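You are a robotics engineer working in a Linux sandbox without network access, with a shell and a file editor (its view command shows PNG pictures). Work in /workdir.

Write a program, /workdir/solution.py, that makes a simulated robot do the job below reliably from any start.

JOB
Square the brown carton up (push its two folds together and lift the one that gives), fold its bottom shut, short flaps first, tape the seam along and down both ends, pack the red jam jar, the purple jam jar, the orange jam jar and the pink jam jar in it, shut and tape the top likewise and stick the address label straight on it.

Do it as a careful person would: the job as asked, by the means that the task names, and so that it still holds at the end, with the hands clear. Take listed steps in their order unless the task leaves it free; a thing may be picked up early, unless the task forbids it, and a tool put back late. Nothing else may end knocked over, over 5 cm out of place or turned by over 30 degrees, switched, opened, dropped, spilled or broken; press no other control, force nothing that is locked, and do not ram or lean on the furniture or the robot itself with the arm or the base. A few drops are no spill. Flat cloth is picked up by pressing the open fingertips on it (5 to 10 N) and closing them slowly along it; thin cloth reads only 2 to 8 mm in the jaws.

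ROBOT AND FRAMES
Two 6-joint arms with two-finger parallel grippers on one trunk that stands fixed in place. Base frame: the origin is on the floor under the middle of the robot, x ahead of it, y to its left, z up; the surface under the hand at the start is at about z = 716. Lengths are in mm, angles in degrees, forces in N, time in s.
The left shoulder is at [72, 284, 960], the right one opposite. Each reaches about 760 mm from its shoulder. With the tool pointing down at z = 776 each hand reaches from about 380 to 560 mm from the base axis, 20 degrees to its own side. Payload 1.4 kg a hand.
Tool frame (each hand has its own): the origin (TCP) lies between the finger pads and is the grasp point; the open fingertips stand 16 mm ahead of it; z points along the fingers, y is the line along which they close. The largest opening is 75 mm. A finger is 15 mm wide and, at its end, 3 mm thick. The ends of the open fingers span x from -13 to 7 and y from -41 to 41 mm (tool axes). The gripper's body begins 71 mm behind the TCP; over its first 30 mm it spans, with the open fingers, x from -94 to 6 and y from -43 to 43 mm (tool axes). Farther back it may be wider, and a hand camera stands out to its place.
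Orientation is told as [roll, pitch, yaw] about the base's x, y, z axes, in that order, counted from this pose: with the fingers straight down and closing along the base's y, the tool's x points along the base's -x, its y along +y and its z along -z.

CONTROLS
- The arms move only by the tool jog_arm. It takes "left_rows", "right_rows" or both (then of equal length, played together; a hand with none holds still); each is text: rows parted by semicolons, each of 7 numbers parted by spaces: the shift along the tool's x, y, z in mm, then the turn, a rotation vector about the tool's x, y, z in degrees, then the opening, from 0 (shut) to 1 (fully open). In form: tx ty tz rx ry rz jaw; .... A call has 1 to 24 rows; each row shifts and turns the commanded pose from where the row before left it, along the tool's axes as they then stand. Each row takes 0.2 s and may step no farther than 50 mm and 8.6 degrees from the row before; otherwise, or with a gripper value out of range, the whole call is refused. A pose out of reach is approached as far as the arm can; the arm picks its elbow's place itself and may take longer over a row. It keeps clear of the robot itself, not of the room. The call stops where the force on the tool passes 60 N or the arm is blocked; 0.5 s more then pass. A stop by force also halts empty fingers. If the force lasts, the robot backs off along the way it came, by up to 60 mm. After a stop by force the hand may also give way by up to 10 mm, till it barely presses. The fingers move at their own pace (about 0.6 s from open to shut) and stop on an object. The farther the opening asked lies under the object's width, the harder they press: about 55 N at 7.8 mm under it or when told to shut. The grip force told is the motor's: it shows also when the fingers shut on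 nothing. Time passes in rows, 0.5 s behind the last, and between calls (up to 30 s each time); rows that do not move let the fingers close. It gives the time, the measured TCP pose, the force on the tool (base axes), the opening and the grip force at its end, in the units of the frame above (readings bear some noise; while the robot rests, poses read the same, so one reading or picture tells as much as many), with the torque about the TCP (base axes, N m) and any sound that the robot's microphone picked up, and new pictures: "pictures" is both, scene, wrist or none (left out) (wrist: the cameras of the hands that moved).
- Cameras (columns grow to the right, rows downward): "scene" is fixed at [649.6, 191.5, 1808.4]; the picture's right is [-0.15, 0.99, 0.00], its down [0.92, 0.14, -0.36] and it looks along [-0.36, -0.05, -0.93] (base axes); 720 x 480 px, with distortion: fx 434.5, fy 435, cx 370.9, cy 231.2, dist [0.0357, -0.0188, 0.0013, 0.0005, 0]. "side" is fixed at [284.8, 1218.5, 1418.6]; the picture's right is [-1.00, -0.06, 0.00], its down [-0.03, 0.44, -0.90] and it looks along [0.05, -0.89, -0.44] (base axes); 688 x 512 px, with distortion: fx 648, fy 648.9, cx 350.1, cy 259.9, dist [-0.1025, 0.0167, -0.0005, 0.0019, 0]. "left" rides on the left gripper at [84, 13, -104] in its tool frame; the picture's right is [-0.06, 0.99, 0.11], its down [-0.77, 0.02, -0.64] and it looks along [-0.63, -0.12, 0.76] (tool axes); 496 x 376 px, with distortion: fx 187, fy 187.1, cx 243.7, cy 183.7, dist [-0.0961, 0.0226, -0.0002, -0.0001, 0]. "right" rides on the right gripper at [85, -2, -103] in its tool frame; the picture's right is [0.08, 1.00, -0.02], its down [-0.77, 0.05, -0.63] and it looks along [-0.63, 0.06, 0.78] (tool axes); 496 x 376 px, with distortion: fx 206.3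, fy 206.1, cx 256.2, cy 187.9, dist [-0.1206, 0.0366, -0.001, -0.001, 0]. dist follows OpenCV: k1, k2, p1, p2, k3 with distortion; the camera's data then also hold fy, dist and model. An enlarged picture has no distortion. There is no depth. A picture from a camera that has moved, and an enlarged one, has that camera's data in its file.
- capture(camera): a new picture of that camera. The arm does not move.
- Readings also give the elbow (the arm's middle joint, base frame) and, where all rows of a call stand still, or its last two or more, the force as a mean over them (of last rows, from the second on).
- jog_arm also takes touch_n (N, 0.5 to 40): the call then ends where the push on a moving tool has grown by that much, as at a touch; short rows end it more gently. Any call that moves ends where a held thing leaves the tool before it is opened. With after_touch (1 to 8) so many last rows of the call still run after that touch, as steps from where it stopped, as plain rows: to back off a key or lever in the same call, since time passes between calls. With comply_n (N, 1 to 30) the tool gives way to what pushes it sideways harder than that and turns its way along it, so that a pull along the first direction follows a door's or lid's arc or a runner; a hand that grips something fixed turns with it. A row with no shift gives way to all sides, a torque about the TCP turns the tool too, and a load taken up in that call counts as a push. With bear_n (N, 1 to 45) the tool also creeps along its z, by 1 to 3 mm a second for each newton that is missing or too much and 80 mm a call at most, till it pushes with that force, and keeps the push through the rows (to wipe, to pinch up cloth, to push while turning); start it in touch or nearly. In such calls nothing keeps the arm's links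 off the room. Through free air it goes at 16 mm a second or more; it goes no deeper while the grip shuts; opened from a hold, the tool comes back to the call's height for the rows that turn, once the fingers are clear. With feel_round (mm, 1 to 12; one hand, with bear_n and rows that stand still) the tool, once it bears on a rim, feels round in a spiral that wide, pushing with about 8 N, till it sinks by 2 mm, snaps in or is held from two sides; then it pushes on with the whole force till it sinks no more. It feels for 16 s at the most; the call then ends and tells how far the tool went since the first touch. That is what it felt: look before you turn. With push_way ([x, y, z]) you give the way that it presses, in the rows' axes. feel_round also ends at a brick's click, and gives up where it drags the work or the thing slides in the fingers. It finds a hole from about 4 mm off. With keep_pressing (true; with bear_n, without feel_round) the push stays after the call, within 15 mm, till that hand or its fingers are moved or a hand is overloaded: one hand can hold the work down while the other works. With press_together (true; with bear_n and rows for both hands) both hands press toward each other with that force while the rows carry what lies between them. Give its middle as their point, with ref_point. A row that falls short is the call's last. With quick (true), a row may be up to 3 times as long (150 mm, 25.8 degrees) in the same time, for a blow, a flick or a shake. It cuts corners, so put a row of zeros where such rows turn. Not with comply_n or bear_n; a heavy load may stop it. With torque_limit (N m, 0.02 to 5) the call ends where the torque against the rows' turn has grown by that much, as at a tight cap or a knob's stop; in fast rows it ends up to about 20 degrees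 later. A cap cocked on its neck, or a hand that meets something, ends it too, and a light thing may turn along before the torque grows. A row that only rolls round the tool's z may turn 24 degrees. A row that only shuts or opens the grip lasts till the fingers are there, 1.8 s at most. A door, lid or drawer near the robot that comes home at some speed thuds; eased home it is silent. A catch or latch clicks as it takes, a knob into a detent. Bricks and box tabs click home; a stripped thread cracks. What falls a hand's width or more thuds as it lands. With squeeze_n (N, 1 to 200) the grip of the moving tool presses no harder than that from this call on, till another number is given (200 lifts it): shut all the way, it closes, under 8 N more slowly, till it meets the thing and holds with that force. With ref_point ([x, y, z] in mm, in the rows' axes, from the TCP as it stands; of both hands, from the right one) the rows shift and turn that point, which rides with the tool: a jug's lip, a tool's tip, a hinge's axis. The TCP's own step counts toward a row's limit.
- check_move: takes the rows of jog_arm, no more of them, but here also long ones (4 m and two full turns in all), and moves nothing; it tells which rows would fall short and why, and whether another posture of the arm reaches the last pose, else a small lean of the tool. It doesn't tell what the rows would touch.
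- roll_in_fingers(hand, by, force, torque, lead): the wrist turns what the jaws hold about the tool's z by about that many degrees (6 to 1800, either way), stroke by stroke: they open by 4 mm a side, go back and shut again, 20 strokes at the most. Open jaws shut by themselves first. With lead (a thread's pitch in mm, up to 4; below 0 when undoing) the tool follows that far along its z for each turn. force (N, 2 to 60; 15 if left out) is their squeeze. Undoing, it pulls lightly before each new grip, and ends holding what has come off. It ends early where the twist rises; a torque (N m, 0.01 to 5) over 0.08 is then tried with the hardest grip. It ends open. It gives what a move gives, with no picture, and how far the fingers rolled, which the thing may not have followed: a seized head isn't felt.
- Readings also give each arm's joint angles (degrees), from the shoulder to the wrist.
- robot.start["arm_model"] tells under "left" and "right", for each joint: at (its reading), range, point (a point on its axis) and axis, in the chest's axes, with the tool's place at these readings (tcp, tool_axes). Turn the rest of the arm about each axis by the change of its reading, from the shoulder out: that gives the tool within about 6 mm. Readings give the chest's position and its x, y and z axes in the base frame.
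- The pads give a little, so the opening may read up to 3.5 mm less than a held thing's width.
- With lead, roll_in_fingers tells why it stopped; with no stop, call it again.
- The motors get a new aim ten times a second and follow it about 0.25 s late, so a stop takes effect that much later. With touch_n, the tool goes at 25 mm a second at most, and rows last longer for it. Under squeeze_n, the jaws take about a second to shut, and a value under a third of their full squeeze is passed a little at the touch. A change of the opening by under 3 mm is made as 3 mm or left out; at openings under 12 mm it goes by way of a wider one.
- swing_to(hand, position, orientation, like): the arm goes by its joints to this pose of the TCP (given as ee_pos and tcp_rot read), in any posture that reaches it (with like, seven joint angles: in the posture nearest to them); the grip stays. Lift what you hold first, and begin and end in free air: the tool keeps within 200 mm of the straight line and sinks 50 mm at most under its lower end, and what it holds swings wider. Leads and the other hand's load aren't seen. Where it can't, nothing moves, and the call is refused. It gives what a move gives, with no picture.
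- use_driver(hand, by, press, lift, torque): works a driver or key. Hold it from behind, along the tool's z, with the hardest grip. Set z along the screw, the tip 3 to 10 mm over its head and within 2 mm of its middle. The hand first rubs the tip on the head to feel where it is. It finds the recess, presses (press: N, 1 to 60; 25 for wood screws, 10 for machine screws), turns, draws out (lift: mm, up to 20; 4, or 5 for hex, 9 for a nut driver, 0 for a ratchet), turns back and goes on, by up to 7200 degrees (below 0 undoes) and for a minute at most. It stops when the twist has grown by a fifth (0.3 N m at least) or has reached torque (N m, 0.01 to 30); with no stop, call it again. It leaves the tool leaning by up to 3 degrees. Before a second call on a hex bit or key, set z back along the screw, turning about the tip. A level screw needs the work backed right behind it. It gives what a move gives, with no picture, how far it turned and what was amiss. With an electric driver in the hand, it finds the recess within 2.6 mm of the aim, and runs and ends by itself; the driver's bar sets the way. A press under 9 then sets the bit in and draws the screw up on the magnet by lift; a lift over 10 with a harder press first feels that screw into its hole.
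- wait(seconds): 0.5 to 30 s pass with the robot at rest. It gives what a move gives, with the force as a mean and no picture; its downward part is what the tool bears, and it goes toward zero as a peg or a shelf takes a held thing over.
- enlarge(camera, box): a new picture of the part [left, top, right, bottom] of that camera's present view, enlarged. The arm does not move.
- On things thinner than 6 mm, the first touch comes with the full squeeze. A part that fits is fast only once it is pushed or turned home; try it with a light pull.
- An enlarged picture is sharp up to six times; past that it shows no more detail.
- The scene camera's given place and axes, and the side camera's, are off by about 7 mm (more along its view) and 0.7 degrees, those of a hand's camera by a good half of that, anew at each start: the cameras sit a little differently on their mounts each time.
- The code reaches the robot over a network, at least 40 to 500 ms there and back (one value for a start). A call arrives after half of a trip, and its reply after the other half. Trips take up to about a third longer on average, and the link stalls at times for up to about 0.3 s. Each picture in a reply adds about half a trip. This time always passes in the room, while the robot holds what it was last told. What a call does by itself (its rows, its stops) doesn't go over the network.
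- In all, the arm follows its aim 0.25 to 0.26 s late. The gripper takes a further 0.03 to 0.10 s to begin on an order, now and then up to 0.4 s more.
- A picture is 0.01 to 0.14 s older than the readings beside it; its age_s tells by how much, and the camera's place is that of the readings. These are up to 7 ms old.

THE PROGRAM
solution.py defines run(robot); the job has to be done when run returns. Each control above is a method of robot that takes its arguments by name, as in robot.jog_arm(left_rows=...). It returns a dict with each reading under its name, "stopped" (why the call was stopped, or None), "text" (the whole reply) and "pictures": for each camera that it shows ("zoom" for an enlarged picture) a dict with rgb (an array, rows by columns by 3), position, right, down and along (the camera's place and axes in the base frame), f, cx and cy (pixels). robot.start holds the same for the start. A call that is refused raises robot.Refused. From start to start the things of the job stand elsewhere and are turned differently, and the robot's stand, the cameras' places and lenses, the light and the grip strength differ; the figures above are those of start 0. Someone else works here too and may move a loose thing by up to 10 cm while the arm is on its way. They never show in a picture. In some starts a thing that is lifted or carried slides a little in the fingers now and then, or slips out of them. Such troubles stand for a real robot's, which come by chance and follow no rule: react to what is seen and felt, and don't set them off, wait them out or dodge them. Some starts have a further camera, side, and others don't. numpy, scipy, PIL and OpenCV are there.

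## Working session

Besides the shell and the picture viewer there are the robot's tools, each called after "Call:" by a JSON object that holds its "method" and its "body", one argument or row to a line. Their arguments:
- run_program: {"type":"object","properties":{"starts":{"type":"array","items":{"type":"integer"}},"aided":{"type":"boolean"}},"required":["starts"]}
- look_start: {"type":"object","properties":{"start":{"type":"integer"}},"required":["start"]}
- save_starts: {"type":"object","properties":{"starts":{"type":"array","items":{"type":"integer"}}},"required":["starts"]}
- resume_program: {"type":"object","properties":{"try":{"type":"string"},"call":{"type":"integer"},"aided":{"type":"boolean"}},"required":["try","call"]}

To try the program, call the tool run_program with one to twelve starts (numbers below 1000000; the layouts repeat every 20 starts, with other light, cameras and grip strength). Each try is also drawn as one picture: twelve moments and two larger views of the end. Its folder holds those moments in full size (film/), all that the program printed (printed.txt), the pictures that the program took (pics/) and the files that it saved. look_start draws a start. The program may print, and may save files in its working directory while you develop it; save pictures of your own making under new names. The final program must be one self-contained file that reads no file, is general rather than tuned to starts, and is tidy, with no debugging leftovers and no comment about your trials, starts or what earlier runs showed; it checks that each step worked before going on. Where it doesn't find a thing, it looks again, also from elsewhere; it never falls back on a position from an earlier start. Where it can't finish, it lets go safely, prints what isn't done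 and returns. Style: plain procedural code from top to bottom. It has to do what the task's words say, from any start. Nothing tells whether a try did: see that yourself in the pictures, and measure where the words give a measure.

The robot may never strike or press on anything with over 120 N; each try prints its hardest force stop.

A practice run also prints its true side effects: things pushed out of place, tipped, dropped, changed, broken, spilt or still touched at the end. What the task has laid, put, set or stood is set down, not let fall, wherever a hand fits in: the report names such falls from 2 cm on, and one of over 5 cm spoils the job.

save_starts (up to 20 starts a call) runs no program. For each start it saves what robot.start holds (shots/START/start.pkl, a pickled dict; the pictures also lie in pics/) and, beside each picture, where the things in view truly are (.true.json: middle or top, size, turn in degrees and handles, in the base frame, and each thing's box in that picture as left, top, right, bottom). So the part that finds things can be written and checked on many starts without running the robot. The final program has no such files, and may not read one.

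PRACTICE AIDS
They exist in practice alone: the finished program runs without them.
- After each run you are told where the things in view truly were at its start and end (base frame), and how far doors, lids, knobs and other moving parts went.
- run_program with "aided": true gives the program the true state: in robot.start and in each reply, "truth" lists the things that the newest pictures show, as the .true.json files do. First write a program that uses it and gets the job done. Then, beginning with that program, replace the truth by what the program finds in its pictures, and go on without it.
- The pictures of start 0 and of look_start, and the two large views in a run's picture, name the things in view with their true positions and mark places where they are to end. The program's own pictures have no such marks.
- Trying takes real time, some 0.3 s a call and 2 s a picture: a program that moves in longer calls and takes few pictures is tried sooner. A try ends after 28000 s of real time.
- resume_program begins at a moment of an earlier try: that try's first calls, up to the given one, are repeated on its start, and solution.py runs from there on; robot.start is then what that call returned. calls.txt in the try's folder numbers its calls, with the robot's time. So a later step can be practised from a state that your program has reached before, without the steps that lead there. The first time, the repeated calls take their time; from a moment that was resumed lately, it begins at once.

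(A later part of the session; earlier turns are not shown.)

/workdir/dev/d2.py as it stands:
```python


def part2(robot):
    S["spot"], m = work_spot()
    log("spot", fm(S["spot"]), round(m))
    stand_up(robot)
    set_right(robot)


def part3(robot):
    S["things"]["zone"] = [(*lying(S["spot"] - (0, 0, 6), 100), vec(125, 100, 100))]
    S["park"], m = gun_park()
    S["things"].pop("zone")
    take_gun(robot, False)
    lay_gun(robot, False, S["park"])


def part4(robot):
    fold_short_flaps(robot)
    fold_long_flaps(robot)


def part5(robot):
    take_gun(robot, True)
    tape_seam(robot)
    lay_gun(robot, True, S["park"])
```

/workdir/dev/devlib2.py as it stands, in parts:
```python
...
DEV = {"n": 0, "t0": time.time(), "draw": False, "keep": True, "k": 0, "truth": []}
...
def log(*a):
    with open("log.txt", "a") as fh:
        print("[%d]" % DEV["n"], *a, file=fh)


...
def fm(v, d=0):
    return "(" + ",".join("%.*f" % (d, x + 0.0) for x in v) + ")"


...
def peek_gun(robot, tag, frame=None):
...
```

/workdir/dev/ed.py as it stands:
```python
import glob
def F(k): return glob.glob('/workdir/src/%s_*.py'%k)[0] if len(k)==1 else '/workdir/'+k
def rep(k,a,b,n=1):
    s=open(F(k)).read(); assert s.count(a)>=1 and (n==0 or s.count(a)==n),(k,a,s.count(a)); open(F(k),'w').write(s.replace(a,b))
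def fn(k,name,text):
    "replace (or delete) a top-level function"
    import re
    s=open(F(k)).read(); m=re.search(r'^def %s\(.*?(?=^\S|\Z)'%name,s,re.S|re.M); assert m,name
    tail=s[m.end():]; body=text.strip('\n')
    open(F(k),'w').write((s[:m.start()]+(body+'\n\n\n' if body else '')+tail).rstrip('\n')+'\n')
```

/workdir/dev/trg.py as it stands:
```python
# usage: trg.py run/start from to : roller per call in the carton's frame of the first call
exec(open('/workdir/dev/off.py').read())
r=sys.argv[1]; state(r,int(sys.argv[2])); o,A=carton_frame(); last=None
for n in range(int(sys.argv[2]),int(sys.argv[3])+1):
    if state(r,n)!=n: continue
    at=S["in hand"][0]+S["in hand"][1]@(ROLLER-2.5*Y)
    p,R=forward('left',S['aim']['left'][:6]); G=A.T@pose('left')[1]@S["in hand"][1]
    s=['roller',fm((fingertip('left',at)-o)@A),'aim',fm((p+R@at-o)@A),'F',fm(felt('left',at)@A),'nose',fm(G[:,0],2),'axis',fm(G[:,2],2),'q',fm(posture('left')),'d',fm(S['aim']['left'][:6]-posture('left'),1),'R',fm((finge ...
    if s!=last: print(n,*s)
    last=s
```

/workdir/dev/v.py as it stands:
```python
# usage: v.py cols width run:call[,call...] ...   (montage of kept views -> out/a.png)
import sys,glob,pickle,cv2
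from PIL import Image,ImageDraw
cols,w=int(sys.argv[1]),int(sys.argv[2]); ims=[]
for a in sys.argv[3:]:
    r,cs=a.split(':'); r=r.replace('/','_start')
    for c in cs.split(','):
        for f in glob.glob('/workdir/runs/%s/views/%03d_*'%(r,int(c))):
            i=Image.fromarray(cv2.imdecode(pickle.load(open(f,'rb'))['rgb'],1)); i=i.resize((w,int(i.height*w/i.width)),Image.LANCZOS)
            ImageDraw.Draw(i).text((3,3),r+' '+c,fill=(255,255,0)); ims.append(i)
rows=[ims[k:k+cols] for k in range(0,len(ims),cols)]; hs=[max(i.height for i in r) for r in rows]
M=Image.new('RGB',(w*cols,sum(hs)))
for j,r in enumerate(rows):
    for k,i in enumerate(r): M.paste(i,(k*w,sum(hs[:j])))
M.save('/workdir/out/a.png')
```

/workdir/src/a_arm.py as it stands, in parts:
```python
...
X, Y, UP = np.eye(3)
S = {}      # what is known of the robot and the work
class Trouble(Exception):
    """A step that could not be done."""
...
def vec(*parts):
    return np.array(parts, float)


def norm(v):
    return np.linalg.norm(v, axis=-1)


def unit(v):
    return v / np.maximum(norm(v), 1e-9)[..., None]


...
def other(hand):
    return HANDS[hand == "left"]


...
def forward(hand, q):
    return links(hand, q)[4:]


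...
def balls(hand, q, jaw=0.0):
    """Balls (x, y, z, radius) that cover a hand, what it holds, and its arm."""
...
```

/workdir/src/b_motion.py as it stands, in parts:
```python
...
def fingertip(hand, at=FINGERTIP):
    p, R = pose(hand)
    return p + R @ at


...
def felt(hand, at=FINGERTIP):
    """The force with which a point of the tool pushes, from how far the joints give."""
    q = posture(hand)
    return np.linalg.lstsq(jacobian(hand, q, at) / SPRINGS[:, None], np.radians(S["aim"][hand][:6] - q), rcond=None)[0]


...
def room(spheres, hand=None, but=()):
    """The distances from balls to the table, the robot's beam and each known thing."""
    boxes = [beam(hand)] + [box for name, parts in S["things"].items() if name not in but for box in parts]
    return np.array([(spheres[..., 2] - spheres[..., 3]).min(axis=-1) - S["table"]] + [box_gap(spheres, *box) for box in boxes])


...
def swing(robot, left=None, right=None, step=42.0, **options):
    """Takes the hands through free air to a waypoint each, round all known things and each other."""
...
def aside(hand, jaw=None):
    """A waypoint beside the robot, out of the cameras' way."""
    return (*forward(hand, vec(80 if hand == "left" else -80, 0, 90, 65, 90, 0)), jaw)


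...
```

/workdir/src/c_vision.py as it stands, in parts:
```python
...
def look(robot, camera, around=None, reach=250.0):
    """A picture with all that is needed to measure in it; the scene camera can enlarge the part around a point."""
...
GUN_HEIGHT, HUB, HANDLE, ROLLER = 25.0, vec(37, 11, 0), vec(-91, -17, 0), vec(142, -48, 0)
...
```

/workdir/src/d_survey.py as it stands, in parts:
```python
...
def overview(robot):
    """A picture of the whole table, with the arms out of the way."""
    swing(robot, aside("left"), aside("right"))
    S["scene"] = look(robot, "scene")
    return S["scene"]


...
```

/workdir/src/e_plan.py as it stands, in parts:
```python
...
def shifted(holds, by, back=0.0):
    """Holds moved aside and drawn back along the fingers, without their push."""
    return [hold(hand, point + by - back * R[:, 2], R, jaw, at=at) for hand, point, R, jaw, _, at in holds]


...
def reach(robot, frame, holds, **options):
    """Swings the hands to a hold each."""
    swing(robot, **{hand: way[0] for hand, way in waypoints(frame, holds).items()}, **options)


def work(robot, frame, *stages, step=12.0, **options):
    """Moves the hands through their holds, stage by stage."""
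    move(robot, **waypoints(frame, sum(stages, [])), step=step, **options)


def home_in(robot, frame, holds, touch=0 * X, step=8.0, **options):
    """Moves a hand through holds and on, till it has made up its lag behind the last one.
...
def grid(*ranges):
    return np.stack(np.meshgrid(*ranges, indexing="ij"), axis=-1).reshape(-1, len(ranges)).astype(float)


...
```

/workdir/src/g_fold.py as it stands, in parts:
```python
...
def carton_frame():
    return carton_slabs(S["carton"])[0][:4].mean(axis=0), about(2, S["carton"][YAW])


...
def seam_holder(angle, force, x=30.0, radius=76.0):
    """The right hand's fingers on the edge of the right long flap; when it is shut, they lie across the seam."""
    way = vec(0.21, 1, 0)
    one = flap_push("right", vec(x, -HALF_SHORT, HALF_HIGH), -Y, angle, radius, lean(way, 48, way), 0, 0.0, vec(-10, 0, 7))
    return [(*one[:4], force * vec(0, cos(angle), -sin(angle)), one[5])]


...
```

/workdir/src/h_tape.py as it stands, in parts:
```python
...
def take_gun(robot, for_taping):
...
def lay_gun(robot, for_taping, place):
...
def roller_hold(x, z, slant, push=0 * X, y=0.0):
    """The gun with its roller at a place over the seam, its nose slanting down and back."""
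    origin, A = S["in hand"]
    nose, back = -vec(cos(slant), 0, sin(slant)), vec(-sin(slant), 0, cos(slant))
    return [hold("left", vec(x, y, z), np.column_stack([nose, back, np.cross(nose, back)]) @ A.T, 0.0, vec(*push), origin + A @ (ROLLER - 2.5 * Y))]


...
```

View /workdir/out/a.png

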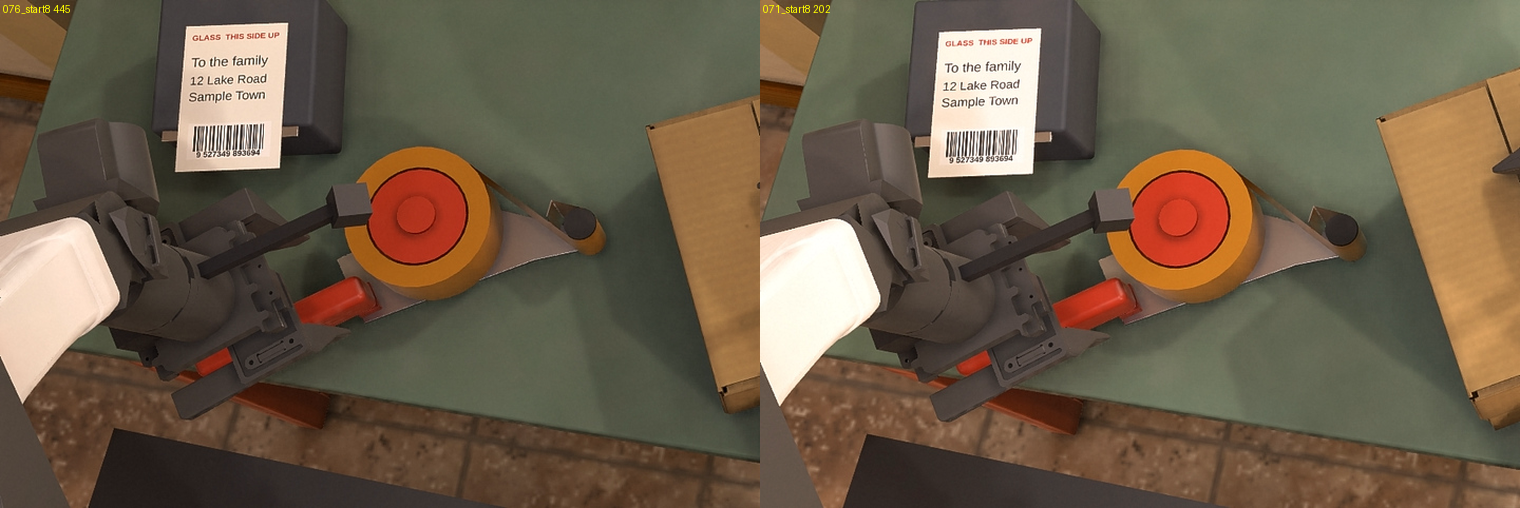

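```bash
cd /workdir && for r in 071 072; do grep -E "heard|@|lag" runs/${r}_start8/log.txt | cut -c1-170; done; python3 dev/trg.py 073/8 206 217; grep -l snap runs/*/printed.txt runs/*/log.txt 2>/dev/null | tr '\n' ' '; sed -n '454,456p' runs/076_start8/calls.txt | cut -c1-600
```

```text
[206] @ taken gun (329,316,792) y-52 t1 in hand (2,0,3) g21.9 []
[209] @ near gun (246,-47,1068) y-151 t90 in hand (6,1,8) roller (-125,4,76) F (-1,-0,0) R (32,10,57) g21.9 []
[211] @ press gun (256,-43,996) y-145 t90 in hand (6,5,8) roller (-109,0,4) F (4,1,1) R (32,10,57) g21.9 []
[212]    >> heard: rip, rip, rip
[213]    >> heard: snap
[214] @ half gun (292,14,1007) y-176 t79 in hand (7,5,8) roller (-98,60,12) F (5,1,1) R (34,10,57) g21.9 ['rip', 'rip', 'rip', 'snap']
[219] @ along gun (515,124,1015) y-156 t88 in hand (6,3,6) roller (61,24,57) F (3,-3,-3) R (5,-42,54) g21.9 ['rip', 'rip', 'rip', 'snap']
[221] @ wall gun (526,128,994) y-156 t88 in hand (2,0,6) roller (52,26,55) F (-3,-1,-6) R (3,-42,54) g21.9 ['rip', 'rip', 'rip', 'snap']
[223] @ cut gun (462,98,996) y-160 t87 in hand (3,1,7) roller (18,35,23) F (-1,-3,-3) R (4,-42,54) g21.9 []
[229] @ taped (543,108,851) y-9 t90 r0 sk93 (nan,nan,0,1)(90,90,90,90) L(379,200,452) F(0,-1,-1) g22 R(436,-47,251) F(0,-1,0) g0
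[235] @ laid gun (327,322,755) y-52 t0 g59.8 []
[207]    lag (-3,-4,4)
[208]    lag (-0,3,-3)
[209] @ near gun (241,-56,1075) y-147 t90 in hand (6,1,8) roller (-135,-3,83) F (-0,-0,-0) R (32,10,57) g21.9 []
[210]    lag (-7,2,-0)
[211] @ press gun (256,-44,992) y-145 t91 in hand (6,6,9) roller (-116,-2,0) F (4,1,1) R (25,10,57) g21.9 []
[212]    >> heard: rip, rip
[212]    lag (-14,5,-7)
[213]    lag (-6,7,-7)
[214]    lag (-3,5,-6)
[215]    lag (-1,3,-6)
[216]    >> heard: rip
[217] @ edge gun (281,-20,1060) y-100 t95 in hand (5,1,7) roller (-83,-4,70) F (-0,1,-2) R (25,10,57) g21.9 ['rip', 'rip', 'rip']
[218]    >> heard: rip, rip
[218]    lag (-6,4,-4)
[219]    lag (-6,3,-4)
[220]    lag (-4,-0,-4)
[221] @ half gun (351,17,1064) y-137 t92 in hand (2,2,6) roller (-21,0,62) F (0,1,-6) R (25,9,53) g21.9 ['rip', 'rip', 'rip', 'rip']
[224]    >> heard: rip, rip
[225]    >> heard: rip, rip, rip
[225]    lag (-26,5,21)
[226]    lag (-24,4,39)
206 roller (-56,168,97) aim (-60,170,100) F (-0,4,3) nose (-0.20,-0.00,-0.98) axis (-0.00,1.00,-0.00) q (-6,-47,133,17,144,-1) d (-0.0,-0.2,-0.8,1.2,0.2,-0.1) R (32,10,57)
207 roller (-132,4,76) aim (-135,0,80) F (-0,-0,0) nose (-0.13,0.01,-0.99) axis (-0.00,1.00,0.01) q (-54,-20,128,-9,95,-7) d (-0.1,0.3,-0.6,-0.3,0.1,-0.7) R (32,10,57)
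208 roller (-135,-3,83) aim (-138,-3,83) F (-0,-0,-0) nose (-0.13,0.00,-0.99) axis (-0.00,1.00,0.00) q (-55,-20,127,-8,94,-7) d (0.2,0.1,-0.1,-0.1,0.4,-0.7) R (32,10,57)
210 roller (-109,-2,0) aim (-60,-1,8) F (4,1,1) nose (-0.11,-0.00,-0.99) axis (-0.00,1.00,-0.00) q (-51,-15,143,-30,99,-6) d (1.7,-0.2,-0.3,-0.5,-4.9,5.0) R (32,10,57)
212 roller (-73,-4,70) aim (-77,-0,66) F (-0,1,-0) nose (-0.12,-0.02,-0.99) axis (-0.00,1.00,-0.02) q (-42,-18,130,-14,107,-6) d (0.1,0.6,-0.6,1.4,0.4,-0.5) R (32,10,57)
213 roller (-74,-4,70) aim (-80,3,63) F (-0,1,-0) nose (-0.12,-0.03,-0.99) axis (-0.00,1.00,-0.03) q (-42,-18,130,-15,107,-5) d (-0.2,0.3,-0.2,1.8,0.2,-0.6) R (32,10,57)
214 roller (-77,-3,70) aim (-83,6,59) F (-0,1,-0) nose (-0.12,-0.04,-0.99) axis (-0.00,1.00,-0.04) q (-43,-19,131,-16,106,-6) d (0.1,0.2,0.2,1.9,0.5,-0.6) R (32,10,57)
216 roller (-20,-3,66) aim (-30,36,19) F (1,0,-6) nose (-0.24,-0.01,-0.97) axis (0.01,1.00,-0.01) q (-27,-9,124,-15,124,-9) d (0.6,2.2,1.6,6.7,-1.0,1.6) R (32,9,57)
runs/042_start8/printed.txt runs/043_start8/printed.txt runs/054_start8/printed.txt runs/071_start8/log.txt runs/073_start8/log.txt runs/076_start8/log.txt 454 851.3 s jog_arm
455 851.5 s capture
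456 855.1 s jog_arm
```

```bash
cd /workdir && cat > /tmp/e.py <<'E'
exec(open('/workdir/dev/ed.py').read())
fn('h','tape_seam','''
def tape_near_half(robot, frame):
    """Rolls the tape up the near wall and on to the middle of the seam. Gives the carton's frame as the roller felt it."""
    home_in(robot, frame, roller_hold(-100, 90, 82, y=60) + roller_hold(-135, 80, 82), step=15)
    home_in(robot, frame, roller_hold(-135, -8, 82))
    peek_gun(robot, "near", frame)  #DEV
    frame = home_in(robot, frame, roller_hold(-115.5, -5, 82) + roller_hold(-115.5, 3, 82, (5, 0, 0.5)), X)
    peek_gun(robot, "press", frame)  #DEV
    S["heard"].clear()
    home_in(robot, frame, roller_hold(-115.5, 42, 82, (5, 0, 1)) + roller_hold(-112, 60, 82, (3, 0, 0.5)) + roller_hold(-84, 66, 82), step=6)
    peek_gun(robot, "edge", frame)  #DEV
    return home_in(robot, frame, roller_hold(-80, 62, 82, (0.5, 0, -6)) + roller_hold(-25, 62, 76, (0.5, 0, -6)), UP, step=6)


def tape_far_half(robot, frame):
    """Rolls the tape on to the seam's end and down the far wall."""
    frame = home_in(robot, frame, roller_hold(30, 62, 65, (0.5, 0, -6)) + roller_hold(55, 62, 50, (0.5, 0, -6)), UP, degrees=3)
    peek_gun(robot, "along", frame)  #DEV
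    home_in(robot, frame, roller_hold(85, 62, 32, (0, 0, -5)) + roller_hold(108, 62, 30, (0, 0, -2)) + roller_hold(124, 56, 30) + roller_hold(124, 34, 30), degrees=3)
    peek_gun(robot, "over", frame)  #DEV
    return home_in(robot, frame, roller_hold(115.5, 32, 32, (-6, 0, -1)) + roller_hold(115.5, -3, 32, (-6, 0, -1)), X)


def tape_runs():
    """Whether tape was heard to come off the roll, and not to part."""
    return "rip" in S["heard"] and "snap" not in S["heard"]


def tape_seam(robot):
    """Lays one strip of tape up the near wall, along the seam and down the far wall. The right hand holds the carton and makes way for it."""
    holding, beside = seam_holder(90, 0), seam_holder(90, 0, 0, 21)
    for _ in range(3):
        reach(robot, carton_frame(), roller_hold(-60, 100, 78, y=170), step=25)
        frame = tape_near_half(robot, carton_frame())
        peek_gun(robot, "half", frame)  #DEV
        if not tape_runs():
            work(robot, frame, roller_hold(-25, 62, 76), roller_hold(-25, 100, 90), roller_hold(-60, 100, 78, y=170))
            continue
        if holding is not beside:
            work(robot, frame, holding, shifted(holding + beside, 15 * UP), beside, seam_holder(90, 14, 0, 21), step=8)
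        holding, frame = beside, tape_far_half(robot, frame)
        whole = tape_runs()
        peek_gun(robot, "wall", frame)  #DEV
        for slant in (54, 60, 66, 72):
            if "snap" not in S["heard"]:
                work(robot, frame, roller_hold(115.5, -3, slant, (-6, 0, -1)), step=8, degrees=3)
        peek_gun(robot, "cut", frame)  #DEV
        work(robot, frame, roller_hold(115.5, 5, 50), roller_hold(140, 10, 45), roller_hold(140, 100, 45), step=8)
        if whole and "snap" in S["heard"]:
            work(robot, frame, beside, shifted(beside, vec(0, -50, 70)))
            return work(robot, frame, roller_hold(20, 150, 60, y=170), step=25)
    raise Trouble("the tape did not run from end to end")
''')
E
python3 /tmp/e.py; cat >> dev/d2.py <<'E'


def inspect(robot):
    middle, A = carton_frame()
    for hand, end in (("right", -1), ("left", 1)):
        pts = middle + grid([end * 104], (-40, 0, 40), (-20, 20, 50)) @ A.T
        view = look(robot, hand)
        q = np.random.default_rng(1).uniform((-80, -15, 40, -78, 15, -112), (80, 85, 165, 78, 165, 112), (20000, 6))
        q = q[room(balls(hand, q), hand).min(axis=0) > 25]
        p, R = forward(hand, view["arms"][hand][0])
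        eye, C = R.T @ (view["eye"] - p), R.T @ view["axes"]
        p, R = forward(hand, q)
        eyes, along = p + R @ eye, R @ C[:, 2]
        away = eyes - pts.mean(axis=0)
        score = (unit(away) @ (end * A[:, 0])) / norm(away).clip(200) * ((-unit(away) * along).sum(axis=1) > 0.85) * ((-unit(away) * (R @ C[:, 1])).sum(axis=1) < -0.15)
        swing(robot, **{other(hand): aside(other(hand))})
        swing(robot, **{hand: (*forward(hand, q[score.argmax()]), 0.0)})
        look(robot, hand); log("inspect", hand)
    overview(robot); look(robot, "scene", middle, 180); log("inspect")
E
dev/rs 076/8 442 'part5(robot)
inspect(robot)'
```

```text
(no output)
```

Call:
{"method": "resume_program", "body": {
  "try": "076_start8",
  "call": 442,
  "aided": true
}}

```text
start 8: the program ran to its end; ended at 981 s after 70 calls; force stops 0; side effects: none; picture: runs/077_start8/film.png
truly, at the start (base frame, mm): brown carton middle [490.0, 56.0, 728.0], turned -92.0 degrees; jam jar middle [404.0, -410.0, 764.0], turned 81.0 degrees; brown carton inside top [448.0, 58.0, 805.0], turned -92.0 degrees; jam jar middle [425.0, -314.0, 764.0], turned 14.0 degrees; jam jar middle [522.0, -363.0, 764.0], turned -23.0 degrees; jam jar middle [469.0, -422.0, 764.0], turned -18.0 degrees; address label middle [417.0, 453.0, 802.0], turned -76.0 degrees; hand towel middle [326.0, -770.0, 887.0], its own corners [[190.0, -1007.0, 887.0], [488.0, -983.0, 887.0], [457.0, -541.0, 887.0], [159.0, -565.0, 887.0]], 100% lying open; soap bar drawer middle [352.0, -704.0, 782.0], slid to 0.0 (shut 0.0, open 270.0); label feeder middle [442.0, 459.0, 764.0], turned -76.0 degrees; red tape gun middle [457.0, 305.0, 755.0], turned -5.0 degrees; jar tray middle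 [469.0, -369.0, 733.0], turned -112.0 degrees; brown carton left bottom flap middle [408.0, 84.0, 735.0], turned to 0.0 degrees (shut 90.0, open 0.0)
truly, at the end (base frame, mm): brown carton middle [356.0, 94.0, 780.0], turned 28.0 degrees; jam jar middle [414.0, 86.0, 769.0], turned 17.0 degrees; address label middle [417.0, 453.0, 802.0], turned -76.0 degrees; hand towel middle [326.0, -770.0, 887.0], its own corners [[190.0, -1007.0, 887.0], [488.0, -983.0, 887.0], [457.0, -541.0, 887.0], [159.0, -565.0, 887.0]], 100% lying open; soap bar drawer middle [352.0, -704.0, 782.0], slid to 0.0 (shut 0.0, open 270.0)
truly, parts that move: soap bar drawer slides from 0 (shut) to 270 (open) mm: 0 at the start, 0 to 0 on the way, 0 at the end; brown carton left bottom flap turns from 90 (shut) to 0 (open) degrees: 0 at the start, 0 to 89.6 on the way, 89.6 at the end; brown carton front top flap turns from 90 (shut) to 0 (open) degrees: 1.4 at the start, 1.3 to 90.3 on the way, 90 at the end; brown carton left top flap turns from 90 (shut) to 0 (open) degrees: 1.4 at the start, 1.4 to 100.2 on the way, 89.7 at the end; brown carton back top flap turns from 90 (shut) to 0 (open) degrees: 1.2 at the start, 1.2 to 90.3 on the way, 89.4 at the end; brown carton left wall turns from 90 (shut) to 0 (open) degrees: 89.7 at the start, 89.7 to 89.7 on the way, 89.7 at the end; brown carton right top flap turns from 90 (shut) to 0 (open) degrees: -1.3 at the start, -1.3 to 97.5 on the way, 89.7 at the end; brown carton back wall turns from 90 (shut) to 0 (open) degrees: 90.3 at the start, 90.3 to 90.3 on the way, 90.3 at the end
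calls 512 real 587
```

```bash
cd /workdir && dev/l 077 399 8 | cut -c1-170
```

```text
== 8
[445] gun (326.9,323.0,-52.2) 0.49 0.89
[449] @ taken gun (325,320,794) y-51 t1 in hand (0,0,4) g21.9 ['rip', 'rip', 'rip', 'snap']
[452]    lag (-3,-1,3)
[453]    lag (-4,1,1)
[454] @ near gun (241,-41,914) y-149 t90 in hand (5,1,8) roller (-131,-1,-9) F (-1,3,2) R (30,3,53) g21.9 ['rip', 'rip', 'rip', 'snap']
[455]    >> heard: rip, snap, rip
[455]    lag (-7,4,-1)
[456] @ press gun (257,-35,927) y-148 t90 in hand (5,5,8) roller (-116,-4,4) F (4,4,4) R (24,3,53) g21.9 ['snap', 'rip', 'snap', 'rip']
[457]    >> heard: rip, rip
[457]    lag (-5,0,0)
[458] @ edge gun (291,-15,989) y-150 t90 in hand (5,3,7) roller (-79,0,66) F (0,1,1) R (24,3,53) g21.9 ['rip', 'rip']
[459]    >> heard: rip, rip, rip
[459]    lag (0,2,0)
[460] @ half gun (353,16,990) y-148 t91 in hand (3,4,6) roller (-25,-2,62) F (1,2,-5) R (24,3,53) g21.9 ['rip', 'rip', 'rip', 'rip']
[460]    !! ARMS 8 / 36 4
[463]    >> heard: rip, rip, rip
[463]    lag (-4,2,2)
[464] @ along gun (485,84,983) y-151 t90 in hand (3,3,5) roller (59,-2,62) F (0,0,-5) R (-1,-44,55) g21.9 ['rip', 'rip', 'rip', 'rip']
[465]    >> heard: rip, rip
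[465]    lag (-3,3,-3)
[466] @ over gun (588,139,931) y-151 t90 in hand (3,0,6) roller (127,-3,37) F (0,0,0) R (-1,-44,55) g21.9 ['rip', 'rip', 'rip', 'rip']
[467]    lag (7,-8,-1)
[468]    >> heard: snap, rip
[468]    lag (7,-1,2)
[469] @ wall gun (574,133,889) y-153 t90 in hand (0,-2,7) roller (116,1,-5) F (-5,-2,0) R (6,-44,55) g21.9 ['rip', 'rip', 'snap', 'rip']
[470] @ cut gun (574,133,889) y-153 t90 in hand (0,-2,7) roller (116,1,-5) F (-5,-2,0) R (6,-44,55) g21.9 ['rip', 'rip', 'snap', 'rip']
[471]    >> heard: rip
[472]    >> heard: snap
[474]    lag (-4,-3,4)
[475]    lag (0,1,0)
[476]    lag (-4,1,1)
[477] @ near gun (241,-42,914) y-151 t90 in hand (5,1,7) roller (-131,-1,-9) F (0,3,3) R (6,-44,53) g21.9 ['snap', 'rip', 'rip', 'snap']
[478]    >> heard: rip, snap, rip
[478]    lag (-6,1,0)
[479] @ press gun (256,-33,926) y-149 t90 in hand (5,5,8) roller (-116,-1,3) F (4,1,1) R (0,-44,53) g21.9 ['snap', 'rip', 'snap', 'rip']
[480]    >> heard: rip
[480]    lag (-3,0,0)
[481] @ edge gun (290,-14,988) y-149 t90 in hand (5,1,8) roller (-81,0,66) F (0,1,1) R (0,-44,53) g21.9 ['rip']
[482]    >> heard: rip, rip
[482]    lag (-2,-2,0)
[483] @ half gun (353,19,990) y-150 t91 in hand (2,4,6) roller (-23,2,62) F (0,-1,-7) R (0,-44,53) g21.9 ['rip', 'rip', 'rip']
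[484]    >> heard: rip, rip, rip
[484]    lag (-5,0,2)
[485] @ along gun (485,87,982) y-151 t91 in hand (3,3,5) roller (60,0,62) F (0,0,-6) R (0,-44,55) g21.9 ['rip', 'rip', 'rip', 'rip']
[486]    >> heard: rip, rip
[486]    lag (-4,3,-1)
[487] @ over gun (587,138,928) y-151 t91 in hand (4,1,5) roller (128,-3,35) F (-1,0,-1) R (0,-44,55) g21.9 ['rip', 'rip', 'rip', 'rip']
[488]    lag (6,-6,0)
[489] @ wall gun (572,138,891) y-152 t90 in hand (0,-2,7) roller (116,6,-3) F (-6,-1,-1) R (6,-43,55) g21.9 ['rip', 'rip', 'rip', 'rip']
[490]    >> heard: snap
[491] @ cut gun (527,115,914) y-151 t90 in hand (0,-3,7) roller (117,5,-7) F (-7,-3,-1) R (6,-43,55) g21.9 ['rip', 'rip', 'rip', 'snap']
[501] @ laid gun (329,325,755) y-52 t0 g59.8 ['rip', 'rip', 'rip', 'snap']
[505] inspect right
[509] inspect left
[512] inspect
```

```bash
cd /workdir && python3 dev/v.py 2 800 077/8:505,509,512
```

```text
(no output)
```

View /workdir/out/a.png

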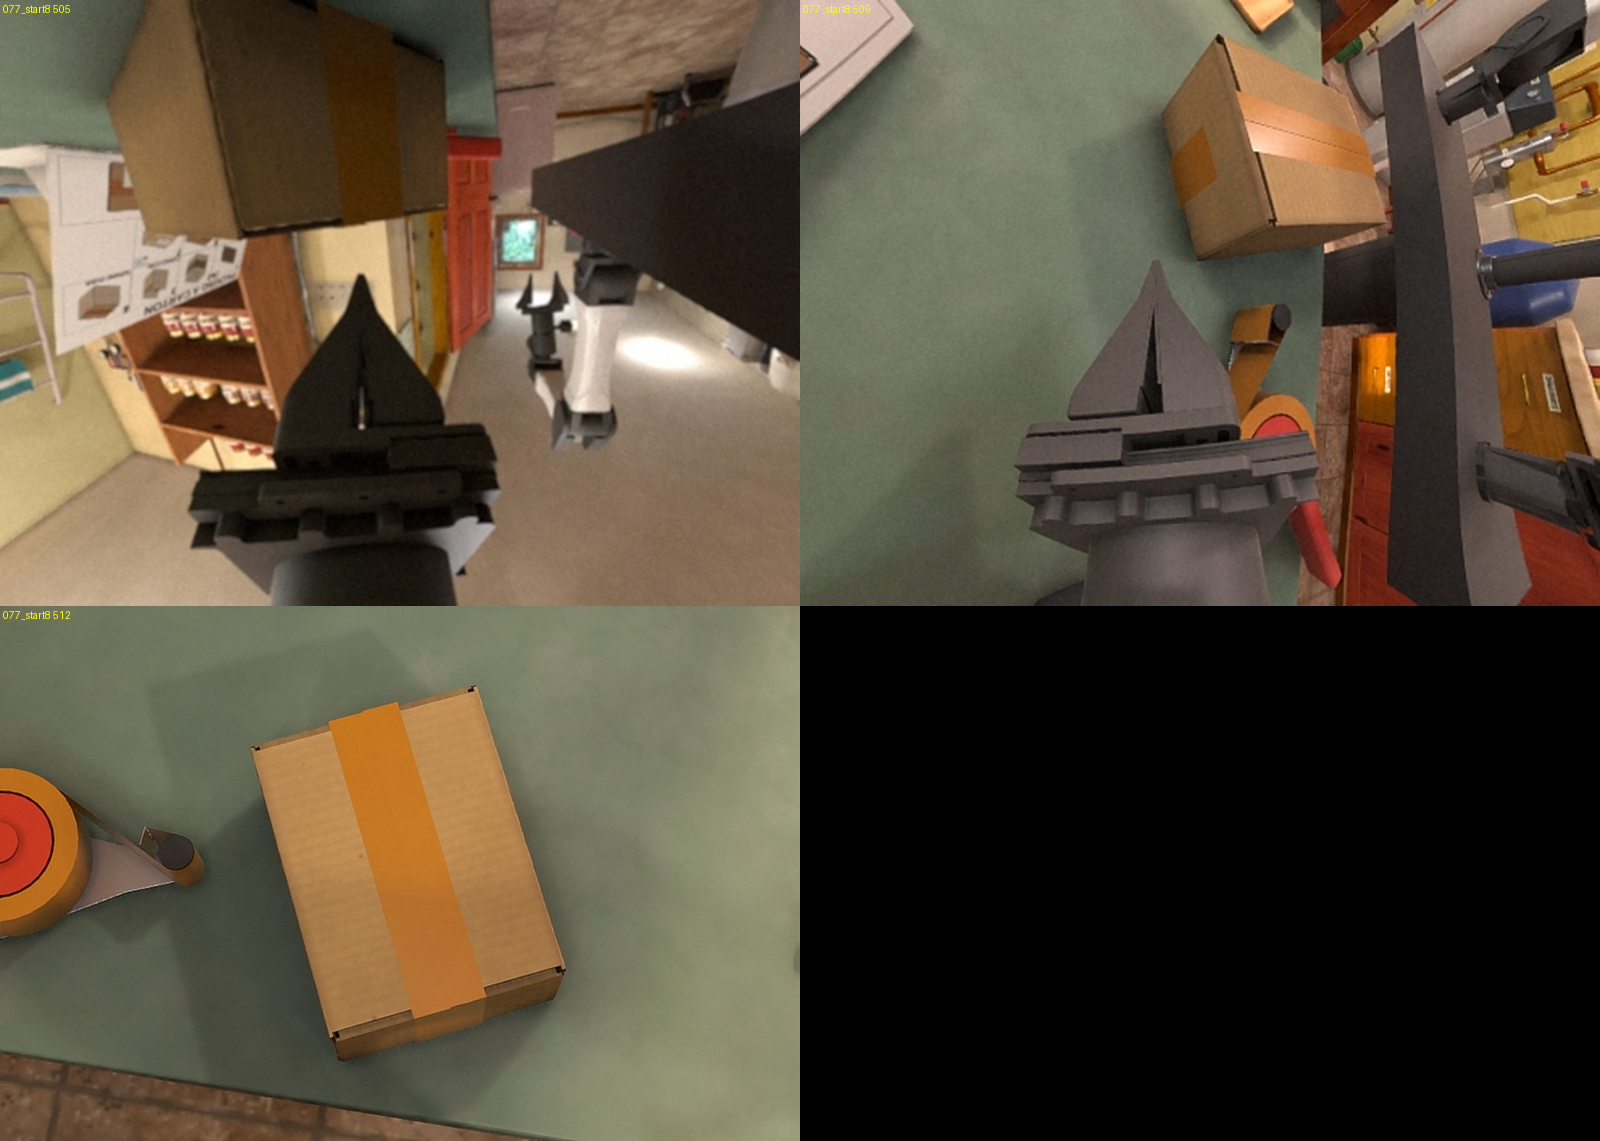

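```bash
cd /workdir && ls runs/074_start8/views runs/073_start8/views runs/077_start8/film | tr '\n' ' '; python3 - <<'E'
import pickle,cv2,glob
from PIL import Image
def L(f): return Image.fromarray(cv2.imdecode(pickle.load(open(f,'rb'))['rgb'],1))
a=L('runs/077_start8/views/509_left.pkl').crop((215,10,375,170)).resize((640,640),Image.LANCZOS)
b=L('runs/077_start8/views/505_right.pkl').crop((130,0,290,160)).resize((640,640),Image.LANCZOS).point(lambda v:min(255,v*2.2))
M=Image.new('RGB',(1280,640)); M.paste(a,(0,0)); M.paste(b,(640,0)); M.save('out/b.png')
E
python3 dev/trg.py 077/8 484 492;  python3 dev/trg.py 073/8 220 228; grep -n "def tape" -A42 dev/steps.py | cut -c1-200
```

```text
runs/073_start8/views: 209_left.pkl 211_left.pkl 215_left.pkl 217_left.pkl 221_left.pkl 223_left.pkl 225_left.pkl 227_left.pkl 232_scene.pkl 233_right.pkl 239_left.pkl 241_scene.pkl 242_left.pkl 243_right.pkl  runs/074_start8/views: 245_scene.pkl 246_left.pkl 247_right.pkl 249_scene.pkl 251_scene.pkl 252_left.pkl 254_scene.pkl 255_left.pkl 257_scene.pkl 258_left.pkl 261_scene.pkl 262_left.pkl 263_right.pkl  runs/077_start8/film: 00_742s.png 01_783s.png 02_783s.png 03_825s.png 04_830s.png 05_875s.png 06_875s.png 07_925s.png 08_976s.png 09_981s.png 10_981s.png 11_981s.png 484 roller (66,-0,60) aim (73,5,33) F (-0,-0,-6) nose (-0.62,-0.01,-0.78) axis (-0.00,1.00,-0.01) q (-5,30,103,-30,152,-28) d (0.0,2.0,0.4,1.8,-1.9,3.8) R (6,-44,53)
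486 roller (134,-3,33) aim (130,0,32) F (-1,-0,-1) nose (-0.85,-0.00,-0.52) axis (0.00,1.00,-0.01) q (2,64,62,-25,161,-48) d (0.1,0.0,0.3,1.4,-0.1,0.2) R (6,-44,53)
488 roller (115,6,-5) aim (64,21,10) F (-6,-1,-1) nose (-0.85,0.02,-0.52) axis (0.02,1.00,-0.00) q (2,65,70,-30,162,-46) d (-1.8,1.0,0.8,5.5,4.0,-3.9) R (6,-43,53)
490 roller (116,5,-9) aim (28,26,4) F (-7,-3,-1) nose (-0.59,0.01,-0.81) axis (0.00,1.00,0.01) q (-2,43,96,-32,154,-22) d (-2.2,0.8,1.6,6.5,5.3,-7.5) R (6,-43,53)
492 roller (143,-1,10) aim (140,0,8) F (-0,-1,0) nose (-0.69,-0.00,-0.72) axis (0.00,1.00,-0.00) q (1,53,77,-24,158,-30) d (0.1,0.6,-0.1,-0.2,0.0,-1.1) R (6,-43,53)
220 roller (67,-3,65) aim (75,6,36) F (0,-0,-6) nose (-0.62,-0.01,-0.79) axis (0.00,1.00,-0.01) q (-5,21,98,-17,149,-29) d (0.4,1.9,0.9,2.2,-1.8,3.6) R (10,-42,57)
222 roller (133,-2,38) aim (131,0,37) F (-1,-0,-1) nose (-0.86,-0.01,-0.52) axis (-0.00,1.00,-0.01) q (4,52,68,-19,159,-49) d (0.0,0.7,-0.7,1.2,0.3,-0.1) R (10,-42,57)
224 roller (115,5,-0) aim (67,21,15) F (-6,-1,-2) nose (-0.85,0.02,-0.52) axis (0.03,1.00,-0.00) q (3,52,76,-26,160,-48) d (-1.6,0.7,0.6,5.9,3.9,-3.6) R (9,-41,57)
226 roller (110,5,-7) aim (32,26,8) F (-6,0,-1) nose (-0.61,0.01,-0.79) axis (0.00,1.00,0.01) q (-1,32,97,-24,152,-25) d (-2.3,-0.0,0.6,8.0,5.2,-5.5) R (5,-40,57)
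228 roller (142,-2,12) aim (139,0,13) F (-1,1,-1) nose (-0.70,-0.01,-0.72) axis (-0.01,1.00,-0.01) q (2,42,80,-19,155,-33) d (-0.0,0.4,-1.0,2.0,0.3,0.3) R (5,-41,57)
266:def tape(robot, end, c, B):
267-    a, b, _ = B.T
268-    def offs():
269-        robot.capture(camera='left')
270-        r = true_roller(); p, R = pose('left')
271-        return r[0] - (p + R @ S['roller'])
272-    off = vec(0, 0, 0)
273-    g = lambda x, z, beta, f=(0, 0, 0), y=0: gun_at(c + B @ vec(x, y, z) - off, a, beta, B @ vec(*f))
274-    swing(robot, left=g(-60, 100, 78, y=170), step=25)
275-    move(robot, left=[g(-100, 90, 82, y=60), g(-130, 80, 82)], step=15)
276-    rshow('near', c, B); off = offs()
277-    assert not move(robot, left=[g(-130, 5, 82), g(-115.5, 5, 82, (5, 0, 0))], step=8)
278-    rshow('press', c, B)
279-    move(robot, left=[g(-115.5, 40, 82, (5, 0, 0.5)), g(-115.5, 50, 82, (3, 0, 0.5)), g(-112, 64, 82, (0.5, 0, 0.5)), g(-95, 64, 82, (0.5, 0, 0)),
280-                      g(-92, 62, 82, (0.5, 0, -6)), g(-20, 62, 76, (0.5, 0, -6))], step=6)
281-    rshow('half', c, B)
282-    w = turn(UP, 78) @ a
283-    p, R = pose('right'); h = p + R @ vec(-10, 0, 7)
284-    H = lambda x, y, z, f: tip('right', h + B @ vec(x, y, z), lean(w, 48, w), 0.0, -UP * f, (-10, 0, 7))
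285-    move(robot, right=[H(0, 0, 0, 0), H(0, 0, 15, 0), H(-30, -55, 15, 0), H(-30, -55, 0, 0), H(-30, -55, 0, 14)], step=8)
286-    move(robot, left=[g(x, 62, beta, (0.5, 0, -6)) for x, beta in ((30, 65), (70, 48), (100, 32))], step=10, degrees=3)
287-    rshow('along', c, B); off = offs()
288-    move(robot, left=[g(115, 62, 30, (0.5, 0, -2)), g(128, 58, 30, (0.5, 0, 0)), g(128, 38, 30), g(115.5, 35, 32, (-6, 0, -0.5)), g(115.5, -3, 32, (-6, 0, -0.5))], step=8)
289-    rshow('wall', c, B)
290-    move(robot, left=g(115.5, -3, 54, (-6, 0, -0.5)), step=8, degrees=3)
291-    move(robot, left=[g(115.5, 5, 50), g(140, 10, 45), g(140, 100, 45)], step=8)
292-    p, R = pose('right')
293-    move(robot, right=[(p, R), tip('right', p + UP * 70 - b * 50, R)], step=12)
294-    move(robot, left=g(20, 150, 60, y=170), step=25)
295-
296-
297-def put_gun(robot):
298-    p, R, _ = S['rest']
299-    swing(robot, left=(p + UP * 200, R), step=25)
300-    move(robot, left=(p, R), step=15)
301-    grip(robot, left=0.7)
302-    move(robot, left=(p + UP * 150,))
```

View /workdir/out/b.png

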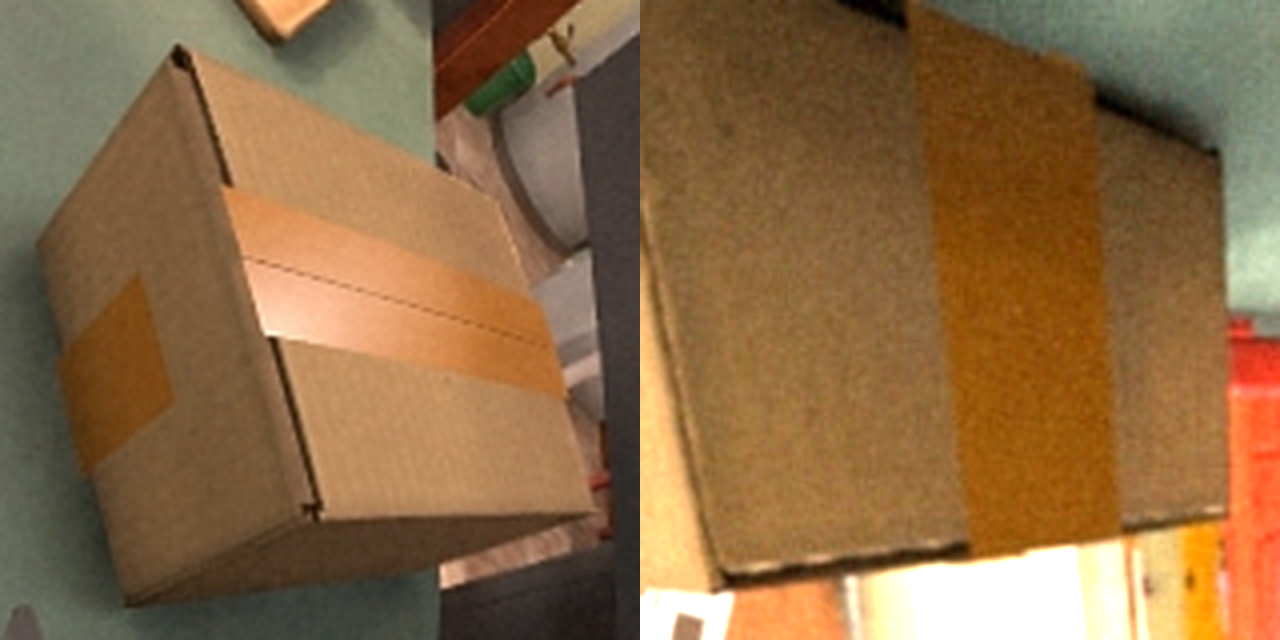

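```bash
cd /workdir && cat > /tmp/st.txt <<'E'
take_gun(robot, True)
frame = carton_frame()
at = S["in hand"][0] + S["in hand"][1] @ (ROLLER - 2.5 * Y)
def go(*a, **k):
    S["heard"].clear()
    work(robot, frame, roller_hold(*a, **k), step=8, degrees=3)
    log("go", a, fm((fingertip("left", at) - frame[0]) @ frame[1]), fm(felt("left", at) @ frame[1]), *S["heard"])
reach(robot, frame, roller_hold(-60, 100, 78, y=170), step=25)
home_in(robot, frame, roller_hold(-100, 90, 82, y=60) + roller_hold(-135, 80, 82), step=15)
home_in(robot, frame, roller_hold(-135, 6, 82))
frame = home_in(robot, frame, roller_hold(-115.5, 6, 82, (5, 0, 0)), X)
for z in range(10, 44, 4): go(-115.5, z, 82, (5, 0, 0.5))
home_in(robot, frame, roller_hold(-115.5, 42, 82, (5, 0, 1)) + roller_hold(-112, 60, 82, (3, 0, 0.5)) + roller_hold(-84, 66, 82), step=6)
for x in range(-84, -25, 7): go(x, 62, 80, (0.5, 0, -6))
frame = home_in(robot, frame, roller_hold(-25, 62, 76, (0.5, 0, -6)), UP, step=6)
holding, beside = seam_holder(90, 0), seam_holder(90, 0, 0, 21)
work(robot, frame, holding, shifted(holding + beside, 15 * UP), beside, seam_holder(90, 14, 0, 21), step=8)
frame = home_in(robot, frame, roller_hold(30, 62, 65, (0.5, 0, -6)) + roller_hold(55, 62, 50, (0.5, 0, -6)), UP, degrees=3)
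for x in range(61, 86, 6): go(x, 62, 50 - (x - 55) * 0.6, (0, 0, -5))
home_in(robot, frame, roller_hold(108, 62, 30, (0, 0, -2)) + roller_hold(124, 56, 30) + roller_hold(124, 28, 30), degrees=3)
for z in range(28, 4, -4): go(109.5, z, 32, (-6, 0, -1))
peek_gun(robot, "wall", frame)
go(109.5, 8, 32, (-10, 0, -1))
go(109.5, 8, 22, (-6, 0, -1))
go(112, 8, 30); go(124, 8, 30); go(124, 42, 30)
for z in range(42, 4, -4): go(109.5, z, 30, (-6, 0, -1))
for s in (40, 46, 52, 58): go(109.5, 6, s, (-6, 0, -1))
work(robot, frame, roller_hold(115.5, 5, 50), roller_hold(140, 10, 45), roller_hold(140, 100, 45), step=8)
work(robot, frame, beside, shifted(beside, vec(0, -50, 70)))
work(robot, frame, roller_hold(20, 150, 60, y=170), step=25)
lay_gun(robot, True, S["park"])
inspect(robot)
E
dev/rs 076/8 442 "$(cat /tmp/st.txt)"
```

```text
(no output)
```

Call:
{"method": "resume_program", "body": {
  "try": "076_start8",
  "call": 442,
  "aided": true
}}

```text
start 8: the program ran to its end; ended at 974 s after 88 calls; force stops 0; side effects: none; picture: runs/078_start8/film.png
truly, at the start (base frame, mm): brown carton middle [490.0, 56.0, 728.0], turned -92.0 degrees; jam jar middle [404.0, -410.0, 764.0], turned 81.0 degrees; brown carton inside top [448.0, 58.0, 805.0], turned -92.0 degrees; jam jar middle [425.0, -314.0, 764.0], turned 14.0 degrees; jam jar middle [522.0, -363.0, 764.0], turned -23.0 degrees; jam jar middle [469.0, -422.0, 764.0], turned -18.0 degrees; address label middle [417.0, 453.0, 802.0], turned -76.0 degrees; hand towel middle [326.0, -770.0, 887.0], its own corners [[190.0, -1007.0, 887.0], [488.0, -983.0, 887.0], [457.0, -541.0, 887.0], [159.0, -565.0, 887.0]], 100% lying open; soap bar drawer middle [352.0, -704.0, 782.0], slid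 to 0.0 (shut 0.0, open 270.0); label feeder middle [442.0, 459.0, 764.0], turned -76.0 degrees; red tape gun middle [457.0, 305.0, 755.0], turned -5.0 degrees; jar tray middle [469.0, -369.0, 733.0], turned -112.0 degrees; brown carton left bottom flap middle [408.0, 84.0, 735.0], turned to 0.0 degrees (shut 90.0, open 0.0)
truly, at the end (base frame, mm): brown carton middle [314.0, 74.0, 780.0], turned 33.0 degrees; address label middle [417.0, 453.0, 802.0], turned -76.0 degrees; hand towel middle [326.0, -770.0, 887.0], its own corners [[190.0, -1007.0, 887.0], [488.0, -983.0, 887.0], [457.0, -541.0, 887.0], [159.0, -565.0, 887.0]], 100% lying open; soap bar drawer middle [352.0, -704.0, 782.0], slid to 0.0 (shut 0.0, open 270.0)
truly, parts that move: soap bar drawer slides from 0 (shut) to 270 (open) mm: 0 at the start, 0 to 0 on the way, 0 at the end; brown carton left bottom flap turns from 90 (shut) to 0 (open) degrees: 0 at the start, 0 to 89.6 on the way, 89.6 at the end; brown carton right top flap turns from 90 (shut) to 0 (open) degrees: 90 at the start, 89.8 to 90 on the way, 89.8 at the end; brown carton back top flap turns from 90 (shut) to 0 (open) degrees: 89.1 at the start, 89 to 89.7 on the way, 89.7 at the end; brown carton front top flap turns from 90 (shut) to 0 (open) degrees: 90.3 at the start, 90.1 to 90.3 on the way, 90.1 at the end; brown carton left top flap turns from 90 (shut) to 0 (open) degrees: 90 at the start, 89.8 to 90 on the way, 89.8 at the end; brown carton right wall turns from 90 (shut) to 0 (open) degrees: 89.7 at the start, 89.7 to 89.7 on the way, 89.7 at the end; brown carton back wall turns from 90 (shut) to 0 (open) degrees: 90.3 at the start, 90.3 to 90.3 on the way, 90.3 at the end
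calls 530 real 425
```

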